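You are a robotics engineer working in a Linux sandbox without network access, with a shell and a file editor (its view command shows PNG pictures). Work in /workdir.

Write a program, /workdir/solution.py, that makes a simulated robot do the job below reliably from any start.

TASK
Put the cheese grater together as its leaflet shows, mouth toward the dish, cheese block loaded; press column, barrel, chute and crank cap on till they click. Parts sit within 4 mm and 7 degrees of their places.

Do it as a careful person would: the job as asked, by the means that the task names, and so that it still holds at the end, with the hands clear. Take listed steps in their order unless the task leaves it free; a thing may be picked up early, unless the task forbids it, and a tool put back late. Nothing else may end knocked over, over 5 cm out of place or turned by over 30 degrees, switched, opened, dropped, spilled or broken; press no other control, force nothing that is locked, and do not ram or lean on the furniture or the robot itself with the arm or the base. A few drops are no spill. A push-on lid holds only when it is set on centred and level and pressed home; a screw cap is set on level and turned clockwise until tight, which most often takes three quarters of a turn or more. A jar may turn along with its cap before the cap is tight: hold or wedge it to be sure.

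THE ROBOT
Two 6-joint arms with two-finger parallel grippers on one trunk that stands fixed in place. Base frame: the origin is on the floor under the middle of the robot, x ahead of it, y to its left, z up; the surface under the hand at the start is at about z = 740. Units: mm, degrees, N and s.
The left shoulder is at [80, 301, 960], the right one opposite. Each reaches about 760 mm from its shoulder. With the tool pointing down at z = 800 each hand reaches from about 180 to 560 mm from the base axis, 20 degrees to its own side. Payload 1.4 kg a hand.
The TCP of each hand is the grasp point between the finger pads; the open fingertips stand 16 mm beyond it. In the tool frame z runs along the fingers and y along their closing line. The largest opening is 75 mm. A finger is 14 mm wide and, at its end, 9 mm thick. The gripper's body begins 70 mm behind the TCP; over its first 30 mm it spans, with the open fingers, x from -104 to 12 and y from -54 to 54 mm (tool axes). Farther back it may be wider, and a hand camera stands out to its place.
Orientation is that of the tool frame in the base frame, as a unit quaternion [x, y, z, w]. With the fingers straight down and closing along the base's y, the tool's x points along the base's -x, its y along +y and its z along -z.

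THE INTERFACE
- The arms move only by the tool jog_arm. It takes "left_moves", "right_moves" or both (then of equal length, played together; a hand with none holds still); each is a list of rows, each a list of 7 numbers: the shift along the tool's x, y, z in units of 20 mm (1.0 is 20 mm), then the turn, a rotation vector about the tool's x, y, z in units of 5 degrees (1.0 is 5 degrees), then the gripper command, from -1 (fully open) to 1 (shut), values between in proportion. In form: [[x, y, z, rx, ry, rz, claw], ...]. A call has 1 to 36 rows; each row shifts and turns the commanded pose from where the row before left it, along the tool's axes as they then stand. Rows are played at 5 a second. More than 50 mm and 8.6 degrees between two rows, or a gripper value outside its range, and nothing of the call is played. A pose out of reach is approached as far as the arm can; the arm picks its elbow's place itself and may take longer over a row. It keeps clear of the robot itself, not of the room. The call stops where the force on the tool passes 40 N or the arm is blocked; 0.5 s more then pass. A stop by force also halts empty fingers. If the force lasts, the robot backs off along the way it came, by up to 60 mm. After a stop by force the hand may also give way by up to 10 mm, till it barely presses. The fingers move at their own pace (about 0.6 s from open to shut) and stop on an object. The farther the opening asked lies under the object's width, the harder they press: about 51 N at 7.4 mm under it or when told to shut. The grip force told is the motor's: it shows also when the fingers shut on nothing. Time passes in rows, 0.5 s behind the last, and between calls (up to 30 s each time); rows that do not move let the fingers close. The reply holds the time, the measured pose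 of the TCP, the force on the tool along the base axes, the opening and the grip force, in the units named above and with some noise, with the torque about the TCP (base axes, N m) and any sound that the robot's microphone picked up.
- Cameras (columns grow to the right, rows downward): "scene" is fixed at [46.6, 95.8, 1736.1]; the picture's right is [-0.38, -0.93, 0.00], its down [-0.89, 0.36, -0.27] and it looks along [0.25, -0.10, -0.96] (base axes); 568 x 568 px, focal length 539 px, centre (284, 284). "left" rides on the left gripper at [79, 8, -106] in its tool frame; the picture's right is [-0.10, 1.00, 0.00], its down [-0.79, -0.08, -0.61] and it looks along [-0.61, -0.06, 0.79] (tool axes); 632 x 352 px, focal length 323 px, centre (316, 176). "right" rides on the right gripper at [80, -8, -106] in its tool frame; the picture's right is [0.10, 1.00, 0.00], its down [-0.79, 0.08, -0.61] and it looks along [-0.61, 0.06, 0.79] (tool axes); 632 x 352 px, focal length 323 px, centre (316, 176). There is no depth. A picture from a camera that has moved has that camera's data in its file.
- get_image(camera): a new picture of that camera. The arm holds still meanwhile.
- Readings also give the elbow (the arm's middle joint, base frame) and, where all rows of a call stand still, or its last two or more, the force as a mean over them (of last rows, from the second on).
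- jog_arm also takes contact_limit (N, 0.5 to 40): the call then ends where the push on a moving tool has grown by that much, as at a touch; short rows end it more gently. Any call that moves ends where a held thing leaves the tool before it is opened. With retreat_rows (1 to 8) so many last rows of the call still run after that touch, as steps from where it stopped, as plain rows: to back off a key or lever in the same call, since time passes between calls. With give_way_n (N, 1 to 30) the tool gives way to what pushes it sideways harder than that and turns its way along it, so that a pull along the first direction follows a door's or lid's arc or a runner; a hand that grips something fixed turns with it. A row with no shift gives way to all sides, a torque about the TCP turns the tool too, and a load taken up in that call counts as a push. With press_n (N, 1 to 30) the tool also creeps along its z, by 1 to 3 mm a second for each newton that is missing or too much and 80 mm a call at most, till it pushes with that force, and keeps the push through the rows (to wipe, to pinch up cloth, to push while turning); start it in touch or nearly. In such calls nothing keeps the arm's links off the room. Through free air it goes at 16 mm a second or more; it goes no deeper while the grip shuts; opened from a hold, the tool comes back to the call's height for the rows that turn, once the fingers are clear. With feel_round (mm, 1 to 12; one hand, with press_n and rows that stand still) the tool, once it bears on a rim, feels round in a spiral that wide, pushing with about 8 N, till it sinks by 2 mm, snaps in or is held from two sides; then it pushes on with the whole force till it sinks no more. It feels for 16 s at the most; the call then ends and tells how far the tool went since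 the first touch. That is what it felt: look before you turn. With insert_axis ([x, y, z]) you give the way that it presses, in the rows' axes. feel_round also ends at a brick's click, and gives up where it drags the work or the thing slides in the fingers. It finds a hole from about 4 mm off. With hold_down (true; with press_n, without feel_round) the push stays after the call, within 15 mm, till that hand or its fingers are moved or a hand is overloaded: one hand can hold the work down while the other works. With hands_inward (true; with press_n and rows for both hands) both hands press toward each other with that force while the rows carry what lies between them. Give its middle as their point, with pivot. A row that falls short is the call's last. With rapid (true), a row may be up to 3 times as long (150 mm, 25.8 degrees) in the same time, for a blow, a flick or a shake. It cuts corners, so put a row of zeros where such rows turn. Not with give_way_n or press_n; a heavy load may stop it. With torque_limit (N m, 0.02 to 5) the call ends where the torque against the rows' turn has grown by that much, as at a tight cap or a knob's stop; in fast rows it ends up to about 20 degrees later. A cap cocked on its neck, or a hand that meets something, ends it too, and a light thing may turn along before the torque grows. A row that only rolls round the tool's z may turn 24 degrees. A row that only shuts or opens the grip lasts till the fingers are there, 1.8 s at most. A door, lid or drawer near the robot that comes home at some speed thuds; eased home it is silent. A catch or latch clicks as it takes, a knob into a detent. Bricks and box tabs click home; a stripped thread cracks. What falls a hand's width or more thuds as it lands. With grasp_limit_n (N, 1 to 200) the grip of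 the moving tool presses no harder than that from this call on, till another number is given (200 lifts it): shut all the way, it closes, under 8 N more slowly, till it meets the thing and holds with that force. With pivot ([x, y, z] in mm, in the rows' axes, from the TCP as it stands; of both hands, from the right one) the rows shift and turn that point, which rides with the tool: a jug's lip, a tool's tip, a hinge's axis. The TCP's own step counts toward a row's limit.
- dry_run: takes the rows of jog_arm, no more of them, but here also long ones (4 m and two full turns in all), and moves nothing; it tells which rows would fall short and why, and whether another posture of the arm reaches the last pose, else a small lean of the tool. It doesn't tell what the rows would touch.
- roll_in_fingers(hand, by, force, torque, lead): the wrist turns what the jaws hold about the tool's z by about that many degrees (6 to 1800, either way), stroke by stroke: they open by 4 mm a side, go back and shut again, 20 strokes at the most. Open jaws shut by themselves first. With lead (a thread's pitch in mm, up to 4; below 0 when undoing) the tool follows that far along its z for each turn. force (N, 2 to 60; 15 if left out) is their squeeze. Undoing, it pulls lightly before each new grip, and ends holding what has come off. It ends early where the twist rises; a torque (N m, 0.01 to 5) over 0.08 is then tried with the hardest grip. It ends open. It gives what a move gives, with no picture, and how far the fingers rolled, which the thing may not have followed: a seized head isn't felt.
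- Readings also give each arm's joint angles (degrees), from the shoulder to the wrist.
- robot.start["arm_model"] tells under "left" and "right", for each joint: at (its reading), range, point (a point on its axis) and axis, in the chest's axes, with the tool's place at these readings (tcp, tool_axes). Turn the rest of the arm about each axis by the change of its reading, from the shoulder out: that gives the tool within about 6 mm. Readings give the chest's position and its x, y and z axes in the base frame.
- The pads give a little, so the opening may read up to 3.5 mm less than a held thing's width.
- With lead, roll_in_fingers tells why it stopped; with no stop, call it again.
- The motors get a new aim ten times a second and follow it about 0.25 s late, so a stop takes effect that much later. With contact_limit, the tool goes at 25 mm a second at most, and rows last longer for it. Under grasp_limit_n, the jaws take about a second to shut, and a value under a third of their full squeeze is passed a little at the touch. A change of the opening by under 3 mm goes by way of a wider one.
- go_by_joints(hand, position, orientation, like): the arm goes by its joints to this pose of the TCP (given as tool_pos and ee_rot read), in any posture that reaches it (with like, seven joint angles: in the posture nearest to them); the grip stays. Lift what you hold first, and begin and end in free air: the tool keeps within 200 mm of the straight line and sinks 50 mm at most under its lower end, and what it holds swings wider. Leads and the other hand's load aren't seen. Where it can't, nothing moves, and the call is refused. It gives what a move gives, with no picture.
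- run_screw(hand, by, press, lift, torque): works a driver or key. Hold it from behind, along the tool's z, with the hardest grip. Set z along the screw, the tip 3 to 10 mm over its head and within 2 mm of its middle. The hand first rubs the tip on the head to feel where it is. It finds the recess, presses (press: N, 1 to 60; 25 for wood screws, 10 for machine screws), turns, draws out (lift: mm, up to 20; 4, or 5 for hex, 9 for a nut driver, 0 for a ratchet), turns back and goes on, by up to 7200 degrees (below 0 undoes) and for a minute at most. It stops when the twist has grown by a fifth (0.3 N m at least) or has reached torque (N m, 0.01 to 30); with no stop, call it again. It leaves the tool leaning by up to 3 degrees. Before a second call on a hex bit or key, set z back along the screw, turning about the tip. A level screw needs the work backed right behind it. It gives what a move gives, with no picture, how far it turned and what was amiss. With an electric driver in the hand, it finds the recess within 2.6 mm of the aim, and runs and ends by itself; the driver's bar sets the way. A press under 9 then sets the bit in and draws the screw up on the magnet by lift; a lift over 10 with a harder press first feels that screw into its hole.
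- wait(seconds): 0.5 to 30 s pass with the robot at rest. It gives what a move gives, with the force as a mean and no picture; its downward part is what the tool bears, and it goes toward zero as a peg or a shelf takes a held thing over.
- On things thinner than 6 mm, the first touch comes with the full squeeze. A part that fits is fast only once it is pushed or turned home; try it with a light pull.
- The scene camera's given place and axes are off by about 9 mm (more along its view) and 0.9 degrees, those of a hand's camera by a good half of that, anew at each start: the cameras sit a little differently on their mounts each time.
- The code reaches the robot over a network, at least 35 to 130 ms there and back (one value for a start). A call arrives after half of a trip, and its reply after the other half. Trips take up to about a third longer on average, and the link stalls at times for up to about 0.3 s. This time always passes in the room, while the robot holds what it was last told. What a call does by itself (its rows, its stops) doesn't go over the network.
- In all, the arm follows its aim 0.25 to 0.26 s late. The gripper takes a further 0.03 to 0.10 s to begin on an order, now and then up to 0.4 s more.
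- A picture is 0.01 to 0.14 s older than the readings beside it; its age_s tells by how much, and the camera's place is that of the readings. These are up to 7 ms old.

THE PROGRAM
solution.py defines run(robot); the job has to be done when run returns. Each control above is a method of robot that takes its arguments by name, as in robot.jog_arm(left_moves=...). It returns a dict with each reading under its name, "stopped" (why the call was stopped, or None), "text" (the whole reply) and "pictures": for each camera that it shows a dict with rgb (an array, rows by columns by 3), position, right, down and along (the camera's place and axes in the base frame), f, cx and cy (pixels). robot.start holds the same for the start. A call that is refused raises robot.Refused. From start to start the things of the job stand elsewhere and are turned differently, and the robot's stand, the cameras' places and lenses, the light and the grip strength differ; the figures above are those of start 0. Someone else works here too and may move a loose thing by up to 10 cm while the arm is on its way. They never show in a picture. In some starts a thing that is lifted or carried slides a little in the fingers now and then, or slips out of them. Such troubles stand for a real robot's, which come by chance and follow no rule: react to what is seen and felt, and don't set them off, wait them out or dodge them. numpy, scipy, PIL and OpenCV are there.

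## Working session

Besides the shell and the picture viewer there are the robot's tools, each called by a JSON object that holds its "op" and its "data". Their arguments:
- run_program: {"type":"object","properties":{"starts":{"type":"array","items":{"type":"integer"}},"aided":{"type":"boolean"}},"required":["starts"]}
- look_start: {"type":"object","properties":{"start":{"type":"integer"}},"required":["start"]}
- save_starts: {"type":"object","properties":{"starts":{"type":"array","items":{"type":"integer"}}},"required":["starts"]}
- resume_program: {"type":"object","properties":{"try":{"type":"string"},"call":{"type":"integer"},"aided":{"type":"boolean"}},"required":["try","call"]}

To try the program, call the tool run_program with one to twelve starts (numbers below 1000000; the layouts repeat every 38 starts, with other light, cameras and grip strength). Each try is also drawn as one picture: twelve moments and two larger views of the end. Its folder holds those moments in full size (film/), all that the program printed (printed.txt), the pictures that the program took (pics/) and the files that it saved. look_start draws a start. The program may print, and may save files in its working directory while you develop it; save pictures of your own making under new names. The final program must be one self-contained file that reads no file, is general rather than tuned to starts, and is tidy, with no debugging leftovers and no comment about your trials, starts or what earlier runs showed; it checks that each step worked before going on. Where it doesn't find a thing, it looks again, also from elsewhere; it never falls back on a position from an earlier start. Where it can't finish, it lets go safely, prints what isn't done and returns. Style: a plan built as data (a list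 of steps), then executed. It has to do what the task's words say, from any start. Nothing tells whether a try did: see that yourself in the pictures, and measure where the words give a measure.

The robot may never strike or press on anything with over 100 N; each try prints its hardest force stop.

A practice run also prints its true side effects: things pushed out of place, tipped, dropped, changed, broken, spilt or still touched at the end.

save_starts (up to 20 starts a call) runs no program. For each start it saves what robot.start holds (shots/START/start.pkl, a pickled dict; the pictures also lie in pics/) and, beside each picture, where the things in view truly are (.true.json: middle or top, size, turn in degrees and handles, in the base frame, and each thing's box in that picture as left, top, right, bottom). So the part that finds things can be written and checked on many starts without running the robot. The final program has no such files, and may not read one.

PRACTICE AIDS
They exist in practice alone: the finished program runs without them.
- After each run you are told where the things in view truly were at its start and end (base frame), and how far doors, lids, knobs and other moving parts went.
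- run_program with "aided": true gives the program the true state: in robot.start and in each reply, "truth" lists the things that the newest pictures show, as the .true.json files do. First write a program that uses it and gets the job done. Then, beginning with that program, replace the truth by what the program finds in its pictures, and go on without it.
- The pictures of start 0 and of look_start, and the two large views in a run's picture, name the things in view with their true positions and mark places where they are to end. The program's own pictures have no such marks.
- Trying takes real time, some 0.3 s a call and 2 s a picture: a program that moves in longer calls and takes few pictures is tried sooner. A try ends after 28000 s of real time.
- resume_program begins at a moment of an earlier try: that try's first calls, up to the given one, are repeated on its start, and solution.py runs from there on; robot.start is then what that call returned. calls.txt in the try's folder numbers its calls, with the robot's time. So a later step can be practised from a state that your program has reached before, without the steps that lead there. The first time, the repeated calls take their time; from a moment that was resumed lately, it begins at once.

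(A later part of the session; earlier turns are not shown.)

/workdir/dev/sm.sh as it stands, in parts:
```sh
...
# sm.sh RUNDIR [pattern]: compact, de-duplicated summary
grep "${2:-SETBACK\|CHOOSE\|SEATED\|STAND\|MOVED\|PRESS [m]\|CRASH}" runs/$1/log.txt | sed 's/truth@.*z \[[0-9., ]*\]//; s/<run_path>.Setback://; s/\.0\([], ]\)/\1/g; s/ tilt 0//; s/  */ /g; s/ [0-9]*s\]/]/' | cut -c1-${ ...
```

View /workdir/view/b.png

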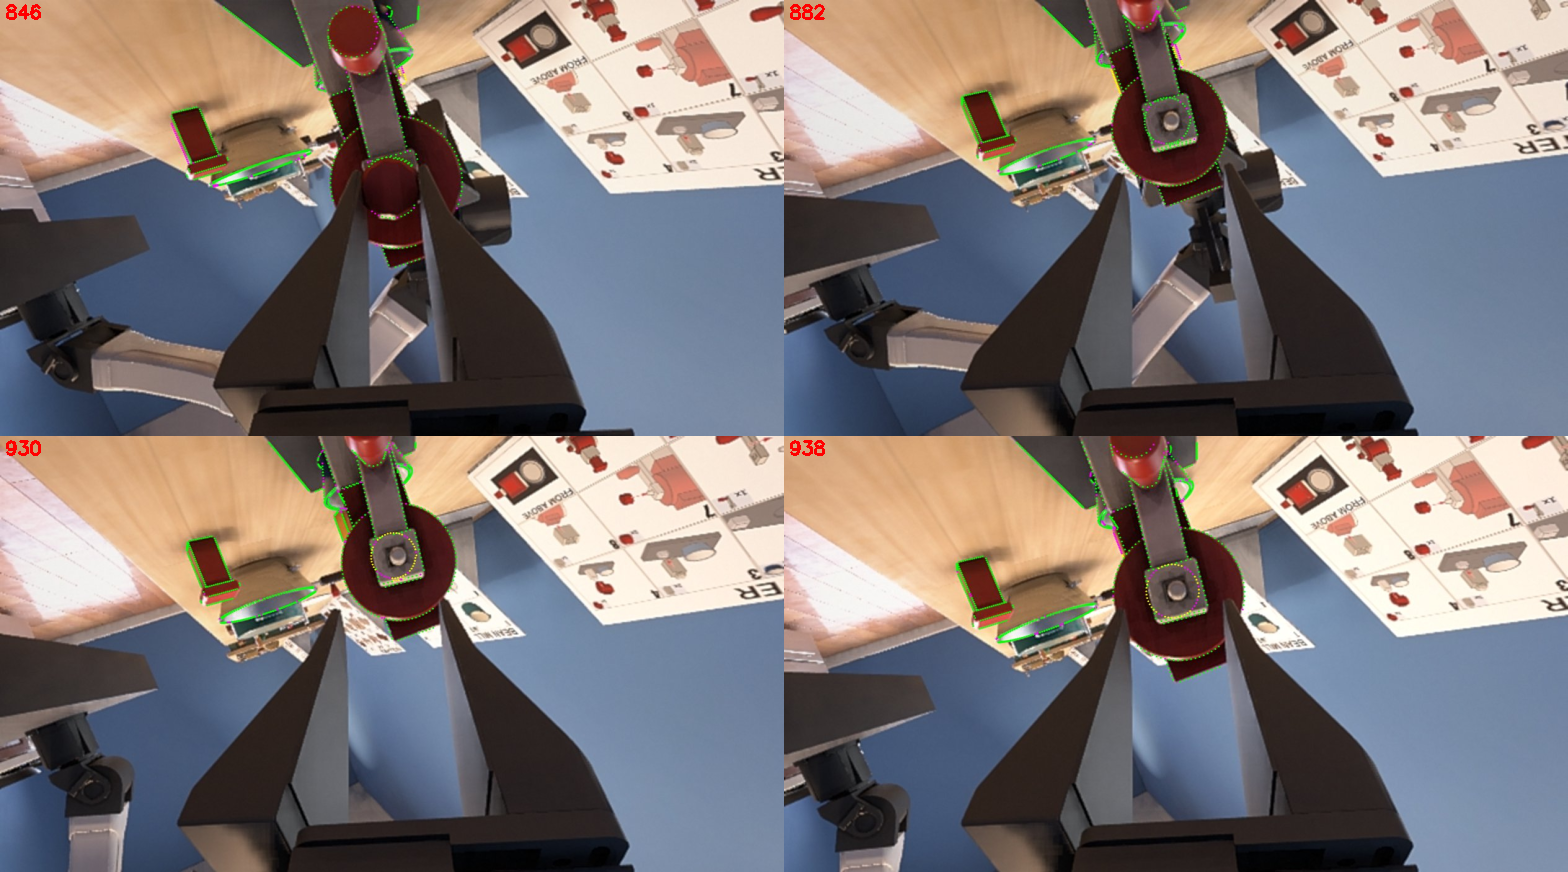

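View /workdir/view/a.png

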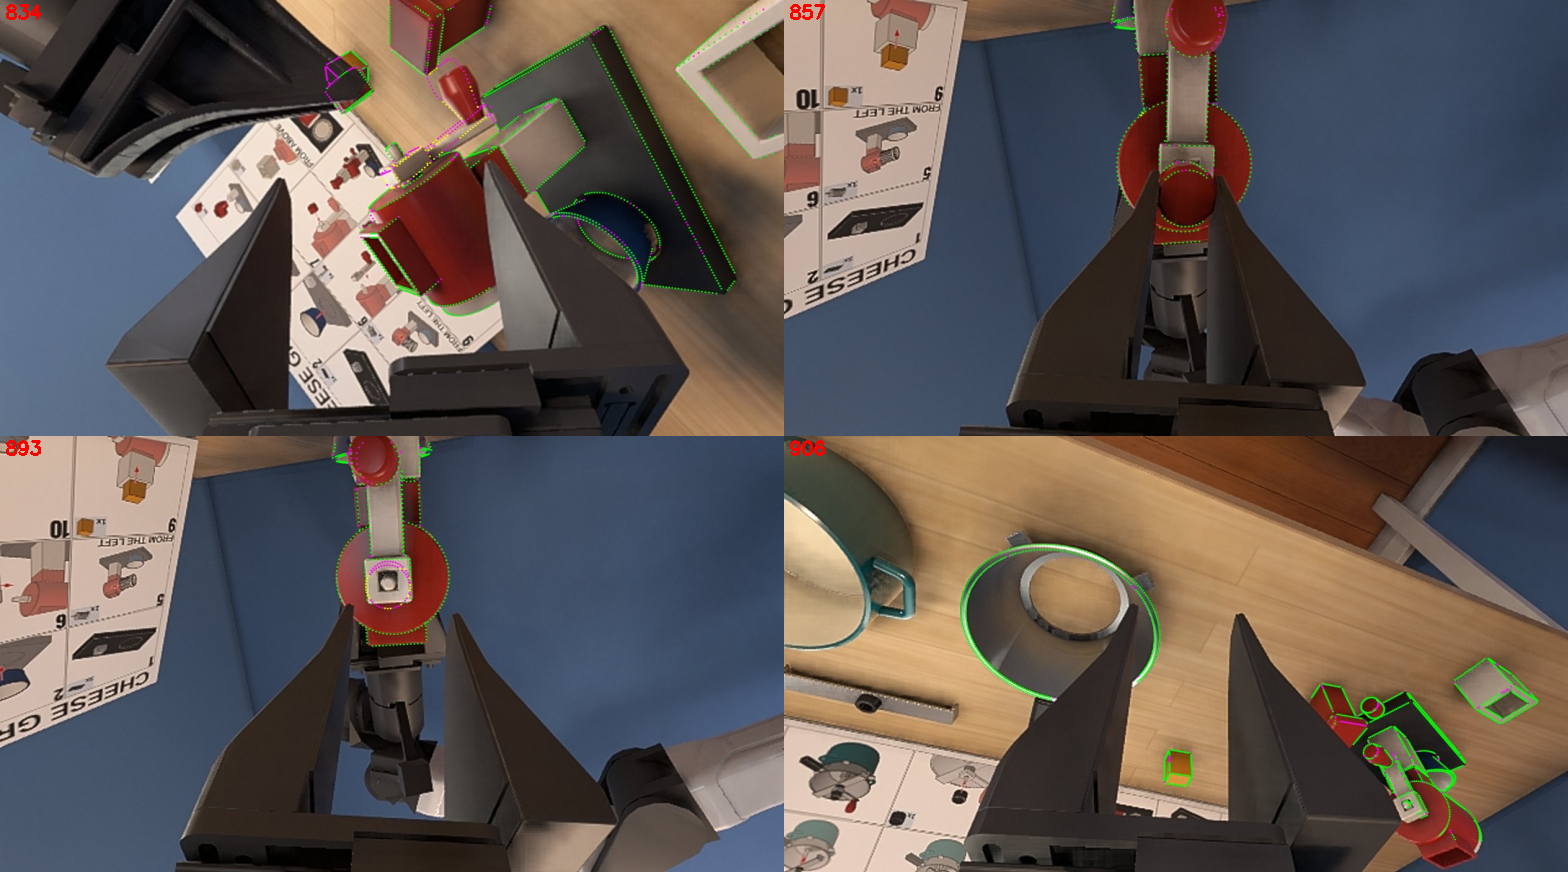

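```bash
cd /workdir; f(){ awk -v a=$2 -v b=$3 '{n=substr($1,2)+0} n>=a&&n<=b' runs/034_start$1/log.txt | grep -v " jog \| step " | sed 's/ [0-9]*s\]/]/; s/  */ /g; s/lag .*//; s/truth@.*//' | cut -c1-200; }; f 207 820 846; grep "PRESS.*crank" runs/034_start207/log.txt | cut -c1-130;  grep "PRESS.*crank" runs/034_start206/log.txt | cut -c1-130; for d in runs/034_start*; do echo $d $(grep "PRESS.* cap" $d/log.txt | sed 's/.*PRESS \([a-z]*\) cap left \([^ ]*\) \[ *\([^ ]*\) *\([^ ]*\) *\([^ ]*\) .*clicks/\1 \2 (\3,\4,\5)/' | grep -v relaxed| tr '\n' '|') | cut -c15-330; done
```

```text
[821] LOOK l hopper:0.70/396/1 foot:0.93/119/1 dish:0.58/100/1 pusher:0.86/133/0 barrel:0.81/93/2 crank:0.83/83/2 column:0.80/42/1 cap:0.69/31/1 | miss [] lost []
[821] held [ -3.4 0.1 18.1 167.4 26.9 45.4]
[825] LOOK r barrel:0.78/341/1 foot:0.84/270/1 drum:0.79/63/4 column:0.79/99/0 crank:0.79/181/24 cap:0.81/50/4 | miss [] lost []
[825] backing [29.3]
[829] LOOK r foot:0.68/70/0 dish:0.80/243/9 drum:0.86/178/2 barrel:0.85/121/1 column:0.92/42/0 | miss [] lost []
[836] slide r short -1.6 left -1.6 push 0.0 res 1.2 side [1.8 0.8 0.1] F [ 3.2 0.1 -0.8] 
[837] slide r short -2.4 left -2.4 push 0.0 res 0.6 side [ 0.1 -0. -1.5] F [-6.3 -3.4 0.4] 
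[838] slide r short -2.4 left -2.2 push 0.0 res 3.7 side [0.3 0.1 0.1] F [ 6.6 -1.2 -0.8] 
[839] slide r short -3.0 left -2.6 push 1.0 res 5.1 side [0.4 0.2 0.3] F [ 4.8 -3.4 0.6] 
[840] slide r short -2.4 left -2.4 push 0.0 res 2.0 side [-1.1 -0.5 -1.1] F [-6. -4.8 1.2] 
[841] slide r short -2.6 left -2.2 push 1.0 res 4.7 side [-0.5 -0.2 -0.9] F [ 6.2 -2.4 0.6] 
[842] slide r short -2.9 left -2.4 push 1.0 res 5.6 side [-0.6 -0.3 -0.9] F [ 7.2 -2.9 0.5] 
[846] LOOK l hopper:0.68/397/1 dish:0.72/89/3 foot:0.94/102/3 pusher:0.72/133/0 barrel:0.76/92/0 crank:0.69/96/2 column:0.68/40/0 cap:0.63/33/1 | miss [] lost []
[846] held [ -4. 0.2 19.3 167. 26.4 45. ]
[733 964s] PRESS lined crank left 21.4 [ 0.4  0.3 21.4  0.   0.  -0.1] F [ 2.7  1.6 -1.6] clicks 2 0
[736 967s] PRESS touched crank left 14.1 [ 0.2 -0.5 14.1  0.   0.   0.1] F [0.4 1.3 1.8] clicks 2 0
[742 973s] PRESS engaged crank left 0.2 [ 0.7 -0.4  0.1 -0.3 -0.1  0.4] F [-0.8  3.6  2.1] clicks 2 0
[750 981s] PRESS finished crank left 0.4 [ 0.3 -2.1 -0.4 -0.2  0.  -0.8] F [-4.2  1.2  2.4] clicks 2 0
[753 984s] PRESS relaxed crank left 0.1 [-0.2 -1.6 -0.5 -0.2 -0.2 -0.1] F [-2.4  0.5  0.1] clicks 2 0
[783 1029s] PRESS lined crank left 21.4 [-1.  -0.5 21.1 -0.   0.3  0.1] F [ 2.5  2.  -0.8] clicks 2 0
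[789 1035s] PRESS touched crank left 14.0 [ 1.1 -0.8 13.8  0.  -0.2 -0.3] F [-3.1 -1.4  3.6] clicks 2 0
[798 1044s] PRESS engaged crank left 1.2 [ 1.  -1.4 -2.  -0.2  0.  -0.3] F [-6.4 -6.8  3.8] clicks 2 0
[800 1046s] PRESS finished crank left 1.0 [ 1.7 -0.7 -1.4  0.3 -0.2 -0. ] F [-2.9 -3.5  2.5] clicks 2 0
[801 1047s] PRESS relaxed crank left 0.5 [ 1.5 -1.2 -1.7  0.4 -0.3 -0.2] F [-3.5 -2.8  0.3] clicks 2 0
191 lined 11.8 (-0.,0.3,11.8) 2 0|touched 9.8 (-0.8,0.9,9.1) 2 0|engaged 2.0 (1.5,0.2,0.9) 2 0|finished 1.7 (1.2,0.1,0.4) 3 0|
196 lined 12.3 (0.4,-0.,12.3) 2 0|touched 3.3 (0.2,-0.6,3.2) 2 0|engaged 2.7 (0.2,-0.5,0.8) 2 0|finished 1.4 (0.1,-0.8,-0.1) 3 0|
197 lined 12.2 (0.2,0.4,12.2) 2 0|touched 7.3 (0.,0.4,1.6) 2 0|engaged -0.8 (-2.8,2.8,-1.3) 2 1|lined 12.5 (0.1,-0.3,12.4) 3 1|touched 8.9 (0.3,-0.2,7.8) 3 1|missed 8.8 (1.1,1.6,8.) 3 1|lined 12.6 (0.7,0.1,12.2) 3 1|touched 4.0 (0.7,0.7,3.6) 3 1|engaged 1.4 (1.1,1.4,-1.1) 3 1|finished 2.5 (1.8,1.4,-0.3) 4 1|
200 lined 11.9 (0.2,0.4,11.9) 2 0|touched 4.1 (0.3,-0.8,4.1) 2 0|engaged -0.2 (0.8,-1.2,-0.4) 2 0|finished -0.8 (0.9,0.1,-4.) 3 0|
201 lined 11.9 (-0.5,-0.1,11.9) 2 0|touched 3.1 (-0.8,0.7,3.1) 2 0|engaged 0.7 (-0.8,0.4,-0.5) 2 0|finished -0.7 (-1.6,0.7,-2.4) 3 0|
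206 lined 10.8 (-0.5,0.3,10.8) 2 0|touched 8.4 (2.2,-0.4,5.3) 2 0|engaged 5.7 (4.2,-1.5,-0.5) 2 0|finished 4.5 (6.1,-0.7,0.6) 3 1|
207 lined 12.2 (0.1,-0.3,12.2) 2 0|touched 3.5 (0.5,0.8,3.5) 2 0|engaged 2.1 (1.1,0.4,1.) 2 0|finished -0.9 (3.5,-3.8,-0.9) 3 2|
209 lined 10.7 (0.6,-0.3,10.7) 2 0|touched 3.7 (-0.2,0.6,3.6) 2 0|engaged 0.5 (-0.6,0.3,-0.3) 2 0|finished 2.4 (-0.8,0.5,-1.2) 3 0|
212 lined 11.7 (0.2,0.3,11.7) 2 0|touched 4.1 (0.3,-0.3,4.1) 2 0|engaged 1.3 (0.6,-0.6,-0.3) 3 0|finished 1.9 (1.,0.2,0.) 3 0|
215 lined 11.9 (-0.,-0.5,11.9) 2 0|touched 3.1 (-0.2,-0.4,3.1) 2 0|engaged 1.4 (0.3,-0.5,0.7) 3 0|finished 2.2 (0.3,-0.5,1.5) 3 0|
223 lined 11.7 (-0.3,0.,11.6) 2 0|touched 10.3 (1.2,0.4,8.7) 2 0|engaged 2.5 (-0.2,-1.3,-0.6) 2 0|finished 2.2 (-0.8,-0.8,-0.1) 3 0|
227 lined 11.8 (0.3,-0.3,11.8) 2 0|touched 4.2 (0.,-0.4,4.2) 2 0|engaged 0.7 (0.2,-0.3,0.5) 2 0|finished 0.2 (-0.2,0.5,-0.2) 3 0|
```

```bash
cd /workdir; grep -n "def colours_fit" -A22 src/d_view.py; grep -n "self.colours = " -B14 -A6 src/d_view.py | cut -c1-170; W=150 dev/sm.sh 034_start191 "SETBACK\|MOVED\|CHOOSE drum\|ROLLED" | head -30;  W=150 dev/sm.sh 034_start212 "SETBACK\|MOVED\|CHOOSE\|STAND" | head -40
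```

```text
223:def colours_fit(view, part, seen_at, others, shades=()):
224-    """The shares of the part's colours and these shades inside its outline, and of its main colour and of wood round it."""
225-    inside = view.silhouette([(part.shape, seen_at)])
226-    free = (view.blocked == 0) & (view.silhouette(others) == 0)
227-    within = view.colours[free & (grown(1 - inside, 2) == 0)]
228-    around = view.colours[free & (grown(inside, 6) > grown(inside, 2))]
229-    if min(len(within), len(around)) < 20:
230-        return 1.0, 0.0, 1.0
231-    return np.isin(within, part.colours + part.shades + shades).mean(), np.mean(around == part.colours[0]), np.mean(around == WOOD)
232-
233-
234-def on_level(view, camera, pixels, height):
235-    """Where the rays through these pixels meet a level plane."""
236-    rays = view.ray(pixels) @ camera[:3, :3].T
237-    return camera[:3, 3] + rays * (height - camera[2, 3]) / np.minimum(rays[:, 2:], -1e-3)
238-
239-
240-def candidates(view, camera, part, rest, others, allowed):
241-    """Poses on the table, best first, where the part's mark has its colour and its edges are borne out."""
242-    *mark, radius = part.mark if rest is HERE else np.multiply(part.mark, (1, 1, 0.6, 0.5))
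243-    mark, seen = apply(rest, mark), inv(camera)
244-    scale = view.f / max(camera[2, 3] - TABLE, 140)
245-    times = int(np.clip(np.rint(part.shape.radius * scale / 36), 1, 3))
[285] ROLLED [470.8 379.1 739.9] yaw -143 x [-45.9 -34.2 -0.1] 
[285] CHOOSE drum [470.8 379.1 739.9] yaw -143 take 37 end 35 direct -inf stops 694 score 20
[285] CHOOSE drum [470.8 379.1 739.9] yaw -143 take 37 end 35 direct -inf stops 540 score 23
[331] ROLLED [610.1 137.5 767.4] yaw -159 tilt 92 x [ -8.5 -3.3 -56.6] 
[331] CHOOSE drum [610.1 137.5 767.4] yaw -159 tilt 92 take 28 end 35 direct -inf stops 1849 score 3
[331] CHOOSE drum [610.1 137.5 767.4] yaw -159 tilt 92 take 30 end 35 direct -inf stops 617 score 17
[331] CHOOSE drum [610.1 137.5 767.4] yaw -159 tilt 92 take 28 end 35 direct -inf stops 925 score 12
[384] ROLLED [609.6 136.4 766.7] yaw -160 tilt 92 x [ -9.5 -3.4 -56.4] 
[384] CHOOSE drum [609.6 136.4 766.7] yaw -160 tilt 92 take 29 end 35 direct -inf stops 1002 score 12
[384] CHOOSE drum [609.6 136.4 766.7] yaw -160 tilt 92 take 30 end 35 direct -inf stops 694 score 17
[432] ROLLED [611.1 198.3 740. ] yaw 175 x [-57.1 5. -0.1] 
[432] CHOOSE drum [611.1 198.3 740. ] yaw 175 take 36 end 35 direct -inf stops 1233 score 16
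[432] CHOOSE drum [611.1 198.3 740. ] yaw 175 take 37 end 35 direct -inf stops 617 score 21
[478] ROLLED [394.6 342.2 740. ] yaw -97 x [ -6.9 -56.9 -0. ] 
[478] CHOOSE drum [394.6 342.2 740. ] yaw -97 take 37 end 35 direct -inf stops 1002 score 18
[478] CHOOSE drum [394.6 342.2 740. ] yaw -97 take 37 end 35 direct -inf stops 617 score 21
[527] ROLLED [394.3 341.8 740. ] yaw -87 x [ 3. -57.2 -0. ] 
[527] CHOOSE drum [394.3 341.8 740. ] yaw -87 take 37 end 35 direct -inf stops 617 score 22
[527] CHOOSE drum [394.3 341.8 740. ] yaw -87 take 37 end 35 direct -inf stops 540 score 22
[562] SETBACK fetch < fit < attempt :: the drum could not be taken the right way
[572] ROLLED [434.7 322.8 767.3] yaw 101 tilt 92 x [ -0.7 3.4 -57.2] 
[572] CHOOSE drum [434.7 322.8 767.3] yaw 101 tilt 92 take 37 end 35 direct 31 stops 1 score 31
[665] MOVED drum 645 [400, 77, 860] -180 -> 665 [399, 66, 860] -179 tilt 90
[675] ROLLED [395.2 123.5 860.8] yaw 2 tilt 90 x [ 3.3 0.1 -57.2] 
[680] MOVED crank 675 [522, 17, 759] 102 -> 680 [567, 29, 759] 68
[680] SETBACK seize < pick < fetch < fit < attempt :: the crank is not seen where it was
[697] ROLLED [395.1 123.4 860.9] yaw -26 tilt 90 x [ 0.4 -0.2 -57.3] 
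[47] STAND [314.3 221.2 740. ] yaw 98 -> [340. 120. 740.] yaw 114 tilt 0 [] 
[89] CHOOSE dish [435.6 199.4 740. ] yaw -2 take 37 end 37 direct 37 stops 1 score 37
[152] CHOOSE column [378.1 359.1 740.1] yaw 37 take 37 end 37 direct 35 stops 1 score 35
[211] CHOOSE barrel [488.3 364.5 740. ] yaw -168 take 37 end 37 direct 37 stops 1 score 37
[289] CHOOSE drum [551.4 169.6 740. ] yaw -166 take 37 end 35 direct -inf stops 386 score 23
[337] CHOOSE drum [433.2 154.3 767.9] yaw -22 tilt 92 take 37 end 35 direct -inf stops 232 score 24
[355] SETBACK jog < nudge < step_to < creep < pick < fetch :: a move was stopped: stopped in row 3 (left hand): the held thing left the tool; the comm
[379] CHOOSE drum [450.5 135.1 767.3] yaw -22 tilt 92 take -inf end 35 direct -inf stops 1 score -inf
[379] SETBACK fetch < fit < attempt :: no grasp takes the drum to its place
[394] CHOOSE drum [450.5 135.2 767.4] yaw -22 tilt 92 take -inf end 35 direct -inf stops 1 score -inf
[403] CHOOSE drum [450.5 135.3 767.4] yaw -22 tilt 92 take -inf end 35 direct -inf stops 1 score -inf
[412] CHOOSE drum [450.5 135.3 767.5] yaw -22 tilt 92 take 19 end 35 direct -inf stops 771 score 14
[412] CHOOSE drum [450.5 135.3 767.5] yaw -22 tilt 92 take 19 end 35 direct -inf stops 78 score 12
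[461] CHOOSE drum [442.1 287.7 740. ] yaw -145 take 37 end 35 direct -inf stops 771 score 20
[461] CHOOSE drum [442.1 287.7 740. ] yaw -145 take 37 end 35 direct -inf stops 617 score 21
[506] CHOOSE drum [499.6 262.2 740. ] yaw -177 take 37 end 35 direct -inf stops 386 score 23
[556] CHOOSE drum [428.8 154. 767.6] yaw -20 tilt 92 take 36 end 35 direct -inf stops 309 score 24
[602] CHOOSE drum [478.9 155.6 766.9] yaw -24 tilt 91 take 37 end 35 direct 35 stops 1 score 35
[625] SETBACK jog < nudge < step_to < creep < pick < fetch :: a move was stopped: stopped in row 3 (right hand): the held thing left the tool; the com
[629] MOVED crank 612 [461, 95, 759] 48 -> 629 [457, 80, 759] 35
[641] CHOOSE drum [482. 109.2 766.9] yaw -159 tilt 92 take 37 end 35 direct 31 stops 1 score 31
[724] MOVED drum 706 [317, 161, 860] 27 -> 724 [313, 170, 860] 26 tilt 90
[734] CHOOSE crank [459.9 72.7 740. ] yaw 34 take 34 end 25 direct 15 stops 19 score 17
[774] CHOOSE crank [482.7 83.4 740. ] yaw -101 take 35 end 25 direct 20 stops 1 score 21
[848] CHOOSE cap [458. -36.2 739.6] yaw 7 take 34 end 31 direct 19 stops 11 score 22
[884] CHOOSE cap [422.9 25.9 740. ] yaw 20 take 35 end 31 direct 26 stops 1 score 27
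[947] CHOOSE chute [348.7 -45.6 739.9] yaw 10 take 37 end 36 direct 36 stops 1 score 36
[1010] SETBACK check_joints < engage < fit < attempt :: a joint of the grater has popped open
[1031] CHOOSE barrel [320.3 159.8 814.1] yaw 111 tilt 2 take 35 end 35 direct 35 stops 1 score 35
[1060] CHOOSE chute [425.9 -1.1 740. ] yaw -0 take 37 end 36 direct 36 stops 1 score 36
[1115] CHOOSE cheese [ 333.8 -121.3 739.9] yaw 138 take 37 end 36 direct 33 stops 1 score 33
[1171] CHOOSE pusher [ 548.8 -106.3 740.1] yaw 57 take 37 end 37 direct 35 stops 1 score 35
```

```bash
cd /workdir; f(){ awk -v a=$2 -v b=$3 '{n=substr($1,2)+0} n>=a&&n<=b' runs/$1/log.txt | grep -v " step " | sed 's/ [0-9]*s\]/]/; s/  */ /g; s/lag .*//; s/truth@.*//' | cut -c1-170; }; f 034_start212 352 356; f 034_start212 621 626; grep -h "ROLLED" runs/034_start212/log.txt | cut -c1-100 | head -8; grep -c "held thing left" runs/03[34]_start*/log.txt | grep -v ":0"; grep -h "has slid\|not seen in the\|slipped" runs/03[34]_start*/log.txt | cut -c1-150; sed -n '/def __init__(self, rgb/,/def block_fingers/p' src/d_view.py | cut -c1-160 | head -40; ls runs/034_start212/ck*
```

```text
[352] jog l 2 sum [-0.5 1.8 -0.8 -0.2 0. 0.2] at [441.8 204.9 765.5] F [-1.2 0.1 -0.8] gap 63.8 
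[353] jog l 3 sum [0. 0. 0. 0. 0. 0.] at [442.3 205.7 765.4] F [1.7 0.1 0.4] gap 48.5 {'grasp_limit_n': 200} 
[354] jog l 3 sum [-10.2 1.7 -19. 0.6 -0. -0.3] at [439.8 205.5 785.9] F [-0.4 -0.2 -3.8] gap 48.5 
[355] jog l 3 sum [ -9.7 6.8 -21.6 -0.3 0.1 -0.1] at [443.1 206.4 811.7] F [ 0. -0.1 -0.7] gap 0.1 stopped in row 3 (left hand): the held thing left the tool; the command
[355] text: stopped in row 3 (left hand): the held thing left the tool; the commanded pose is now the measured one
[355] SETBACK jog < nudge < step_to < creep < pick < fetch :: <run_path>.Setback: a move was stopped: stopped in row 3 (left hand): the held thing left the tool; the comm
[355] STEP find the parts clicks 2-0/2
[356] jog l 20 sum [ -30.7 -85.4 -104.7 -13. 23. -95.8] at [382.6 155.7 926.6] F [ 2.4 -0.3 -1.4] gap 0.1 
[621] jog r 2 sum [ 5.9 0.6 -0.3 -0.5 1.1 0.7] at [477.5 153.8 769.3] F [-2.2 -1.7 -1.5] gap 68.5 
[622] jog r 2 sum [-5.6 0.8 -2.3 0.1 -0.5 -0.4] at [477.3 155.8 773.1] F [ 6. 4. -2.4] gap 68.5 
[623] jog r 3 sum [0. 0. 0. 0. 0. 0.] at [477.2 154.9 773. ] F [ 0.2 -0.8 -0.4] gap 52.8 {'grasp_limit_n': 200} 
[624] jog r 3 sum [-13.3 0.6 -17.3 -0.1 0.2 0.1] at [476.3 154.5 795.7] F [-1.5 -2.1 -2.5] gap 52.8 
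[625] jog r 3 sum [-16.4 -2.5 -18.8 0.2 -0.2 0. ] at [478. 154.7 819.6] F [2. 1.7 0.9] gap 0.0 stopped in row 3 (right hand): the held thing left the tool; the commanded 
[625] text: stopped in row 3 (right hand): the held thing left the tool; the commanded pose is now the measured one
[625] SETBACK jog < nudge < step_to < creep < pick < fetch :: <run_path>.Setback: a move was stopped: stopped in row 3 (right hand): the held thing left the tool; the com
[625] STEP find the parts clicks 2-0/2
[626] jog r 22 sum [ 283.1 -207.2 -500.3 41.8 14.1 68.3] at [ 251.6 -306.2 1087.6] F [1.2 1.6 1.6] gap 0.0 
[289 359s] ROLLED [551.4 169.6 740. ] yaw -166 tilt 0 x [-55.6 -13.8  -0.1] truth@289 [548.0, 178.0,
[337 429s] ROLLED [433.2 154.3 767.9] yaw -22 tilt 92 x [  8.5  -3.3 -56.6] truth@337 [437.0, 207.0,
[379 510s] ROLLED [450.5 135.1 767.3] yaw -22 tilt 92 x [ 30.5 -12.4 -46.9] truth@379 [462.0, 187.0,
[394 533s] ROLLED [450.5 135.2 767.4] yaw -22 tilt 92 x [ 29.7 -12.1 -47.5] truth@394 [462.0, 187.0,
[403 551s] ROLLED [450.5 135.3 767.4] yaw -22 tilt 92 x [ 30.5 -12.4 -46.9] truth@403 [462.0, 187.0,
[412 568s] ROLLED [450.5 135.3 767.5] yaw -22 tilt 92 x [ 31.3 -12.6 -46.3] truth@412 [462.0, 187.0,
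[461 636s] ROLLED [442.1 287.7 740. ] yaw -145 tilt 0 x [-46.9 -32.9  -0.1] truth@461 [437.0, 294.0,
[506 706s] ROLLED [499.6 262.2 740. ] yaw -177 tilt 0 x [-57.2  -3.   -0.1] truth@506 [495.0, 269.0,
runs/033_start160/log.txt:6
runs/034_start212/log.txt:6
[261 336s] SETBACK inspect < pick < fetch < fit < attempt :: <run_path>.Setback: the barrel has slid in the fingers
[436 619s] SETBACK inspect < pick < fetch < fit < attempt :: <run_path>.Setback: the drum has slid in the fingers
[727 1024s] SETBACK inspect < pick < fetch < fit < attempt :: <run_path>.Setback: the crank is not seen in the fingers
[113 155s] SETBACK inspect < pick < shift_part < set_aside < give_grater_room :: <run_path>.Setback: the drum has slid in the fingers
    def __init__(self, rgb, f, centre):
        self.rgb, self.f, self.centre = np.ascontiguousarray(rgb), f, np.asarray(centre, float)
        self.size = np.array(rgb.shape[1::-1])
        smooth = cv2.GaussianBlur(self.rgb.astype(np.float32), (0, 0), 0.7)
        colour = smooth @ OPPONENT.T
        dx, dy = (cv2.Scharr(colour, cv2.CV_32F, *order) / 32 for order in ((1, 0), (0, 1)))
        light = cv2.GaussianBlur(smooth.max(2), (0, 0), 3) + 40
        self.tensor = np.dstack([(dx * dx).sum(2), (dx * dy).sum(2), (dy * dy).sum(2)]) / light[..., None] ** 2
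        self.blocked = np.pad(np.zeros(self.size[::-1] - 2, np.uint8), 1, constant_values=1)
        self.logs = np.log(smooth + 8)
        self.colours, self.screens = self.sort_colours(self.logs), []

    @staticmethod
    def sort_colours(logs):
        """Each pixel's colour, judged against the table's wood."""
        tints = np.dstack([logs[..., 0] - logs[..., 1], logs[..., 1] - logs[..., 2], logs[..., 1]])
        wood, some = np.array([0.25, 0.30, 4.9]), tints[::4, ::4].reshape(-1, 3)
        for width in (0.13, 0.09):
            alike = some[np.all(np.abs(some - wood) < (width, width, 0.8), 1)]
            if len(alike) > 400:
                wood = np.median(alike, 0)
        red, yellow, light = np.moveaxis(tints - wood, -1, 0)
        warmth = red + yellow
        tests = [red - 0.6 * yellow > 0.27, yellow > 0.22, warmth < -0.64,
                 (light < -0.9) | (light < -0.42) & (warmth < -0.22), warmth < -0.16]
        return np.select(tests, [RED, YELLOW, BLUE, DARK, PALE], WOOD).astype(np.uint8)

    def shrunk(self, times):
        def shrink(image):
            return cv2.resize(image, None, fx=1 / times, fy=1 / times, interpolation=cv2.INTER_AREA)
        small = View(shrink(self.rgb), self.f / times, (self.centre + 0.5) / times - 0.5)
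        small.blocked = shrink(self.blocked * 255)
        return small

    def silhouette(self, placed):
        mask = np.zeros_like(self.blocked)
        for shape, seen_at in placed:
            for corners, _ in shape.solids:
                points = apply(seen_at, corners)
                pixels = np.rint(self.project(points[points[:, 2] > 10])).astype(np.int32)
runs/034_start212/ck_0000.bin
runs/034_start212/ck_0047.bin
runs/034_start212/ck_0086.bin
runs/034_start212/ck_0089.bin
runs/034_start212/ck_0152.bin
runs/034_start212/ck_0211.bin
runs/034_start212/ck_0279.bin
runs/034_start212/ck_0355.bin
runs/034_start212/ck_0368.bin
runs/034_start212/ck_0385.bin
runs/034_start212/ck_0394.bin
runs/034_start212/ck_0403.bin
runs/034_start212/ck_0625.bin
runs/034_start212/ck_0632.bin
runs/034_start212/ck_0724.bin
runs/034_start212/ck_0848.bin
runs/034_start212/ck_0947.bin
runs/034_start212/ck_1031.bin
runs/034_start212/ck_1060.bin
runs/034_start212/ck_1115.bin
runs/034_start212/ck_1171.bin
runs/034_start212/ck_1230.bin
runs/034_start212/ck_1231.bin
```

```bash
cd /workdir; ls; wc -l src/*; cat src/i_driver.py
```

```text
build.py
dev
pics
runs
shots
solution.py
src
start0
view
   132 src/a_geometry.py
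   168 src/b_shape.py
    93 src/c_parts.py
   268 src/d_view.py
   196 src/e_belief.py
   111 src/f_scene.py
   142 src/g_space.py
    96 src/h_grasps.py
   256 src/i_driver.py
   155 src/j_cell.py
   159 src/k_planner.py
   239 src/l_skills.py
   306 src/m_fitting.py
   111 src/z_main.py
  2432 total
# ---------------------------------------------------------------- moving the arms

class Hand(Linkage):
    """One arm. Each joint trails its aim by `lag` degrees: by its friction, and by what it pushes.

    `haven` is a pose in free air to which the hand can go straight back."""

    FRICTION = np.array([0.08, 0.16, 0.15, 0.6, 0.55, 0.5])
    STIFFNESS = np.array([6, 6, 6, 0.45, 0.45, 0.45])

    def __init__(self, belief, name, start):
        super().__init__(belief, SIDES[name])
        self.name, self.claw, self.lag = name, -1.0, np.zeros(6)
        self.held, self.move, self.grip = None, None, 0.0
        self.read(start)
        self.haven = self.world()
        picture = start["pictures"][name]
        given = pose(picture["position"], Rotation.from_matrix(np.c_[picture["right"], picture["down"], picture["along"]]).as_matrix())
        self.camera = Body(belief)
        self.camera.put(self, inv(self.reading) @ given, spread(3, 3, 7, 0.3, 0.3, 0.3))

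    def read(self, reply):
        self.reading = pose(reply[self.name + "_tool_pos"], Rotation.from_quat(reply[self.name + "_ee_rot"]).as_matrix())
        self.angles = np.delete(reply[self.name + "_joint angles"], 2)
        self.gap = max(reply[self.name + "_finger_gap"], 0.0)
        self.force = np.array(reply[self.name + "_contact_force"])
        q = joints_for(self.side, self.reading)
        self.moved_to(q if np.isfinite(q).all() else self.angles)

    def notice_loss(self):
        """Gives up what it held if the fingers have shut on nothing; tells whether they have."""
        lost = self.held is not None and self.gap < 2
        if lost:
            self.held.lose(toppled=True)
            self.held = None
        return lost

    def load_balls(self):
        """The balls of the fingers and of what they hold."""
        load = [carried(self.held.local, self.held.shape.balls)] if self.held else []
        return np.vstack([finger_balls(self.gap), *load])

    def balls(self):
        return arm_balls(self.frames, self.load_balls())

    def idle_lag(self, turns=0.0):
        return np.clip(self.lag + turns, -self.FRICTION, self.FRICTION)

    def hang_free(self, travelled):
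        """Takes it that the tool touches nothing. The aims scatter from move to move, so a short one tells only a share."""
        self.lag += min(0.3 + travelled / 22, 1) * (self.idle_lag() - self.lag)

    def turns_for(self, target, point, force=np.zeros(3)):
        """How the aims must change for a point of the tool to reach its place in a true pose, and to push there.

        A wrist joint is not turned back for a trifle: the big joints make up for it."""
        here = apply(self.world(), point)
        levers = np.array([np.cross(T[:3, :3] @ axis, here - T[:3, 3]) for T, axis in zip(self.frames, joint_axes(self.side))]).T
        turns = self.joints_at(target) - self.joints_at(self.world())
        if not np.isfinite(turns).all():
            raise Setback(f"the {self.name} hand does not reach there")
        turns[3:] *= ((turns * self.lag > 0) | (np.abs(turns) > 0.5))[3:]
        miss = apply(target, point) - apply(self.frames_at(self.q + turns)[-1], point)
        turns[:3] += np.linalg.lstsq(np.radians(levers[:, :3]), miss, rcond=0.06)[0]
        turns += force @ levers / 1000 / self.STIFFNESS
        return np.where(np.abs(turns) > 0.02, turns + self.FRICTION * np.sign(turns), self.idle_lag()) - self.lag


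@dataclass
class Track:
    """A hand's straight way to a true pose of its TCP. `point` of the tool is kept on it, and pushes with `push`.

    `backing` is the track of another hand that holds against the push."""
    hand: Hand
    end: np.ndarray
    way: np.ndarray
    point: np.ndarray
    backing: "Track" = None
    push: float = 0.0
    idle: float = 2.5

    def at(self, short):
        return pose(-short * self.way) @ self.end

    def miss(self):
        return apply(self.end, self.point) - apply(self.hand.world(), self.point)

    def short(self):
        return self.miss() @ self.way

    def aside(self):
        return self.miss() - self.short() * self.way

    def yield_sideways(self):
        """Moves the track over to where the point is."""
        self.end = pose(-self.aside()) @ self.end

    def resistance(self):
        return max(-self.hand.force @ self.way - self.idle, 0)

    def left(self):
        """How far there truly is to go, allowing for the arm's bending and for what the backing has yielded."""
        return self.short() + BENDING * self.resistance() + (max(self.backing.left(), 0) if self.backing else 0)

    def turns(self, short):
        return self.hand.turns_for(self.at(short), self.point, self.push * self.way)


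class Driver:
    """Plays paths on the robot and keeps the readings up to date."""

    ROW = np.array([20.0, 20, 20, 5, 5, 5])

    def __init__(self, robot, belief):
        self.robot, self.clicks, self.pops = robot, 0, 0
        self.hands = [Hand(belief, name, robot.start) for name in SIDES]

    def other(self, hand):
        return self.hands[hand is self.hands[0]]

    def listen(self, reply):
        """Counts the joints that have snapped shut, and those that have popped open."""
        heard = " ".join(line for line in reply["text"].splitlines() if line.startswith("heard"))
        self.clicks, self.pops = self.clicks + heard.count("snap"), self.pops + heard.count("pop")

    def jog(self, paths, still=1, **options):
        """Takes the aims of each hand's joints through a list of changes, and then stands still for some rows."""
        rows, angles = {}, {hand: hand.angles for hand in paths}
        for hand, path in paths.items():
            poses = linkage(hand.side, hand.q + hand.lag + np.vstack([np.zeros(6), *path]))[-1]
            steps = [to_step(step) for step in inv(poses[:-1]) @ poses[1:]] + [np.zeros(6)] * still
            rows[hand.name + "_moves"] = [[*map(float, step / self.ROW), hand.claw] for step in steps]
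        for first in range(0, len(steps), 36):
            try:
                reply = self.robot.jog_arm(**{name: moves[first:first + 36] for name, moves in rows.items()}, **options)
            except self.robot.Refused as refusal:
                raise Setback(f"a move was refused: {refusal}") from refusal
            for hand in self.hands:
                hand.read(reply)
            self.listen(reply)
            LOG("jog", self, rows, options, reply)  # dev
            if reply["stopped"]:
                for hand in paths:
                    hand.lag = np.zeros(6)
                if any(len(path) or hand.held for hand, path in paths.items()):
                    raise Setback(f"a move was stopped: {reply['stopped']}")
        for hand, path in paths.items():
            hand.lag = hand.lag + (path[-1] if len(path) else 0) - (hand.angles - angles[hand])

    def nudge(self, turns):
        """Changes the aims of each hand's joints in a straight line."""
        count = max(int(np.abs(turn * (1.5, 1.5, 1.3, 0.8, 0.7, 0.5)).max() / 2.5) for turn in turns.values()) + 1
        self.jog({hand: np.outer(np.arange(1, count + 1) / count, turn) for hand, turn in turns.items()})

    def set_gap(self, hand, gap, **options):
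        claw = float(np.clip(1 - 2 * gap / OPEN, -1, 1))
        if claw != hand.claw:
            hand.claw = claw
            self.jog({hand: []}, still=3, **options)

    def follow(self, hand, route):
        """Goes through joint angles in free air, easing in and out."""
        line = np.vstack([joint_line(a, b, 0.3) for a, b in zip(route, route[1:])])
        readings = linkage(hand.side, line)[-1]
        distances, angles = apart(readings[:-1], readings[1:])
        along = np.r_[0, np.cumsum(np.maximum(distances / (26 if hand.held else 36), angles / 6.5))]
        rows, at = [line[0]], 0.0
        while at < along[-1]:
            at += min(1, 0.35 + 0.5 * at, 0.2 + 0.4 * (along[-1] - at))
            rows.append(line[min(np.searchsorted(along, at), len(along) - 1)])
        hand.lag = hand.idle_lag()
        try:
            self.jog({hand: np.array(rows[1:] or rows) - line[0]})
        finally:
            hand.haven = hand.world()
        for turns in np.diff(rows, axis=0):
            hand.lag = hand.idle_lag(turns)

    def step_to(self, hand, target, point=np.zeros(3)):
        """One short move through free air to a true pose of the TCP."""
        way = target[:3, 3] - hand.world()[:3, 3]
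        self.nudge({hand: hand.turns_for(target, point)})
        LOG("step", self, hand, target, point)  # dev
        if norm(hand.force) > 13 and hand.force @ unit(way) < -8 and (target - hand.world())[:3, 3] @ unit(way) > 1.5:
            self.relax(hand)
            raise Setback(f"the {hand.name} hand met something")
        hand.hang_free(norm(way))

    def creep(self, hand, target, pace, point=np.zeros(3)):
        """Goes straight to a true pose in short moves, each of which makes up for the last one's error."""
        start = hand.world()
        step = to_step(inv(start) @ target)
        count = int(max(norm(step[:3]) / pace, norm(step[3:]) / 6)) + 1
        for k in range(1, count + 1):
            self.step_to(hand, start @ from_step(step * k / count), point)

    def line_up(self, track, short, within, pace):
        """Comes to a place on a track, with the track's point this near to the line."""
        self.creep(track.hand, track.at(short), pace, track.point)
        track.idle += min(track.resistance(), 6)
        for tries in range(8):
            misses = norm(track.aside()), 0.5 * abs(track.short() - short), 0.5 * apart(track.hand.world(), track.end)[1]
            if max(misses) < within * (1 + 0.1 * tries):
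                break
            self.step_to(track.hand, track.at(short), track.point)

    def slide(self, track, short, newtons, pace):
        """Goes on along a track till it is this short of the end, a joint is heard, or this force gets it no farther."""
        heard, stalls = self.clicks + self.pops, 0
        for _ in range(80):
            before = track.short()
            if track.left() < short + 0.3 or self.clicks + self.pops > heard or stalls > 1 or track.resistance() > newtons + 2:
                break
            step = np.clip(track.left() - short, 0.8, pace)
            self.nudge({track.hand: track.turns(before - step)})
            LOG("slide", self, track)  # dev
            if before - track.short() > 0.45 * step:
                track.push, stalls = max(track.push - 1, 0), 0
            else:
                stalls += track.push >= newtons - 2
                track.push = min(1.15 * track.push + 1.5, newtons - 2)

    def feel_round(self, track, short, reach, twist):
        """Slides in a spiral over a rim, twisting to and fro, till the track goes on to this depth; tells whether it did."""
        hand, centre = track.hand, apply(track.end, track.point)
        end, rim, first, drag = track.end, track.short(), unit(np.cross(track.way, (0.6, 0.5, 0.6))), 1.0
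        for k in range(int(np.pi * reach ** 2)):
            if track.left() < short:
                break
            radius, before = np.sqrt((k + 1) / np.pi), track.short()
            aside = radius * turning(360 * radius * track.way) @ first
            track.end = pose(centre + aside) @ spin(track.way, twist * np.sin(1.1 * k)) @ pose(-centre) @ end
            wanted = track.aside()
            self.nudge({hand: hand.turns_for(track.at(min(before, rim) - 0.7), track.point, 1.5 * track.way + drag * unit(wanted))})
            drag = np.clip(drag + 1.5 * track.aside() @ wanted / (wanted @ wanted + 0.2) - 0.2, 0, 3.5)
            LOG("feel", self, track, aside, drag)  # dev
            if min(before, rim) - track.short() > 0.9:
                track.yield_sideways()
                self.slide(track, short - 1.5, 4, 1.5)
        track.yield_sideways()
        return track.left() < short

    def relax(self, *hands):
        """Takes the push off."""
        for share in (0.5, 0.7, 1, 1, 1):
            if all(np.all(np.abs(hand.lag) < hand.FRICTION + 0.08) for hand in hands):
                break
            self.nudge({hand: -share * hand.lag for hand in hands})

    def picture(self, hand):
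        self.jog({hand: []})
        reply = self.robot.get_image(camera=hand.name)
        self.listen(reply)
        if "heard" in reply["text"]: LOG("heard in picture", self, reply["text"][-100:])  # dev
        picture = reply["pictures"][hand.name]
        return View(picture["rgb"], picture["f"], (picture["cx"] - 0.5, picture["cy"] - 0.5))
```

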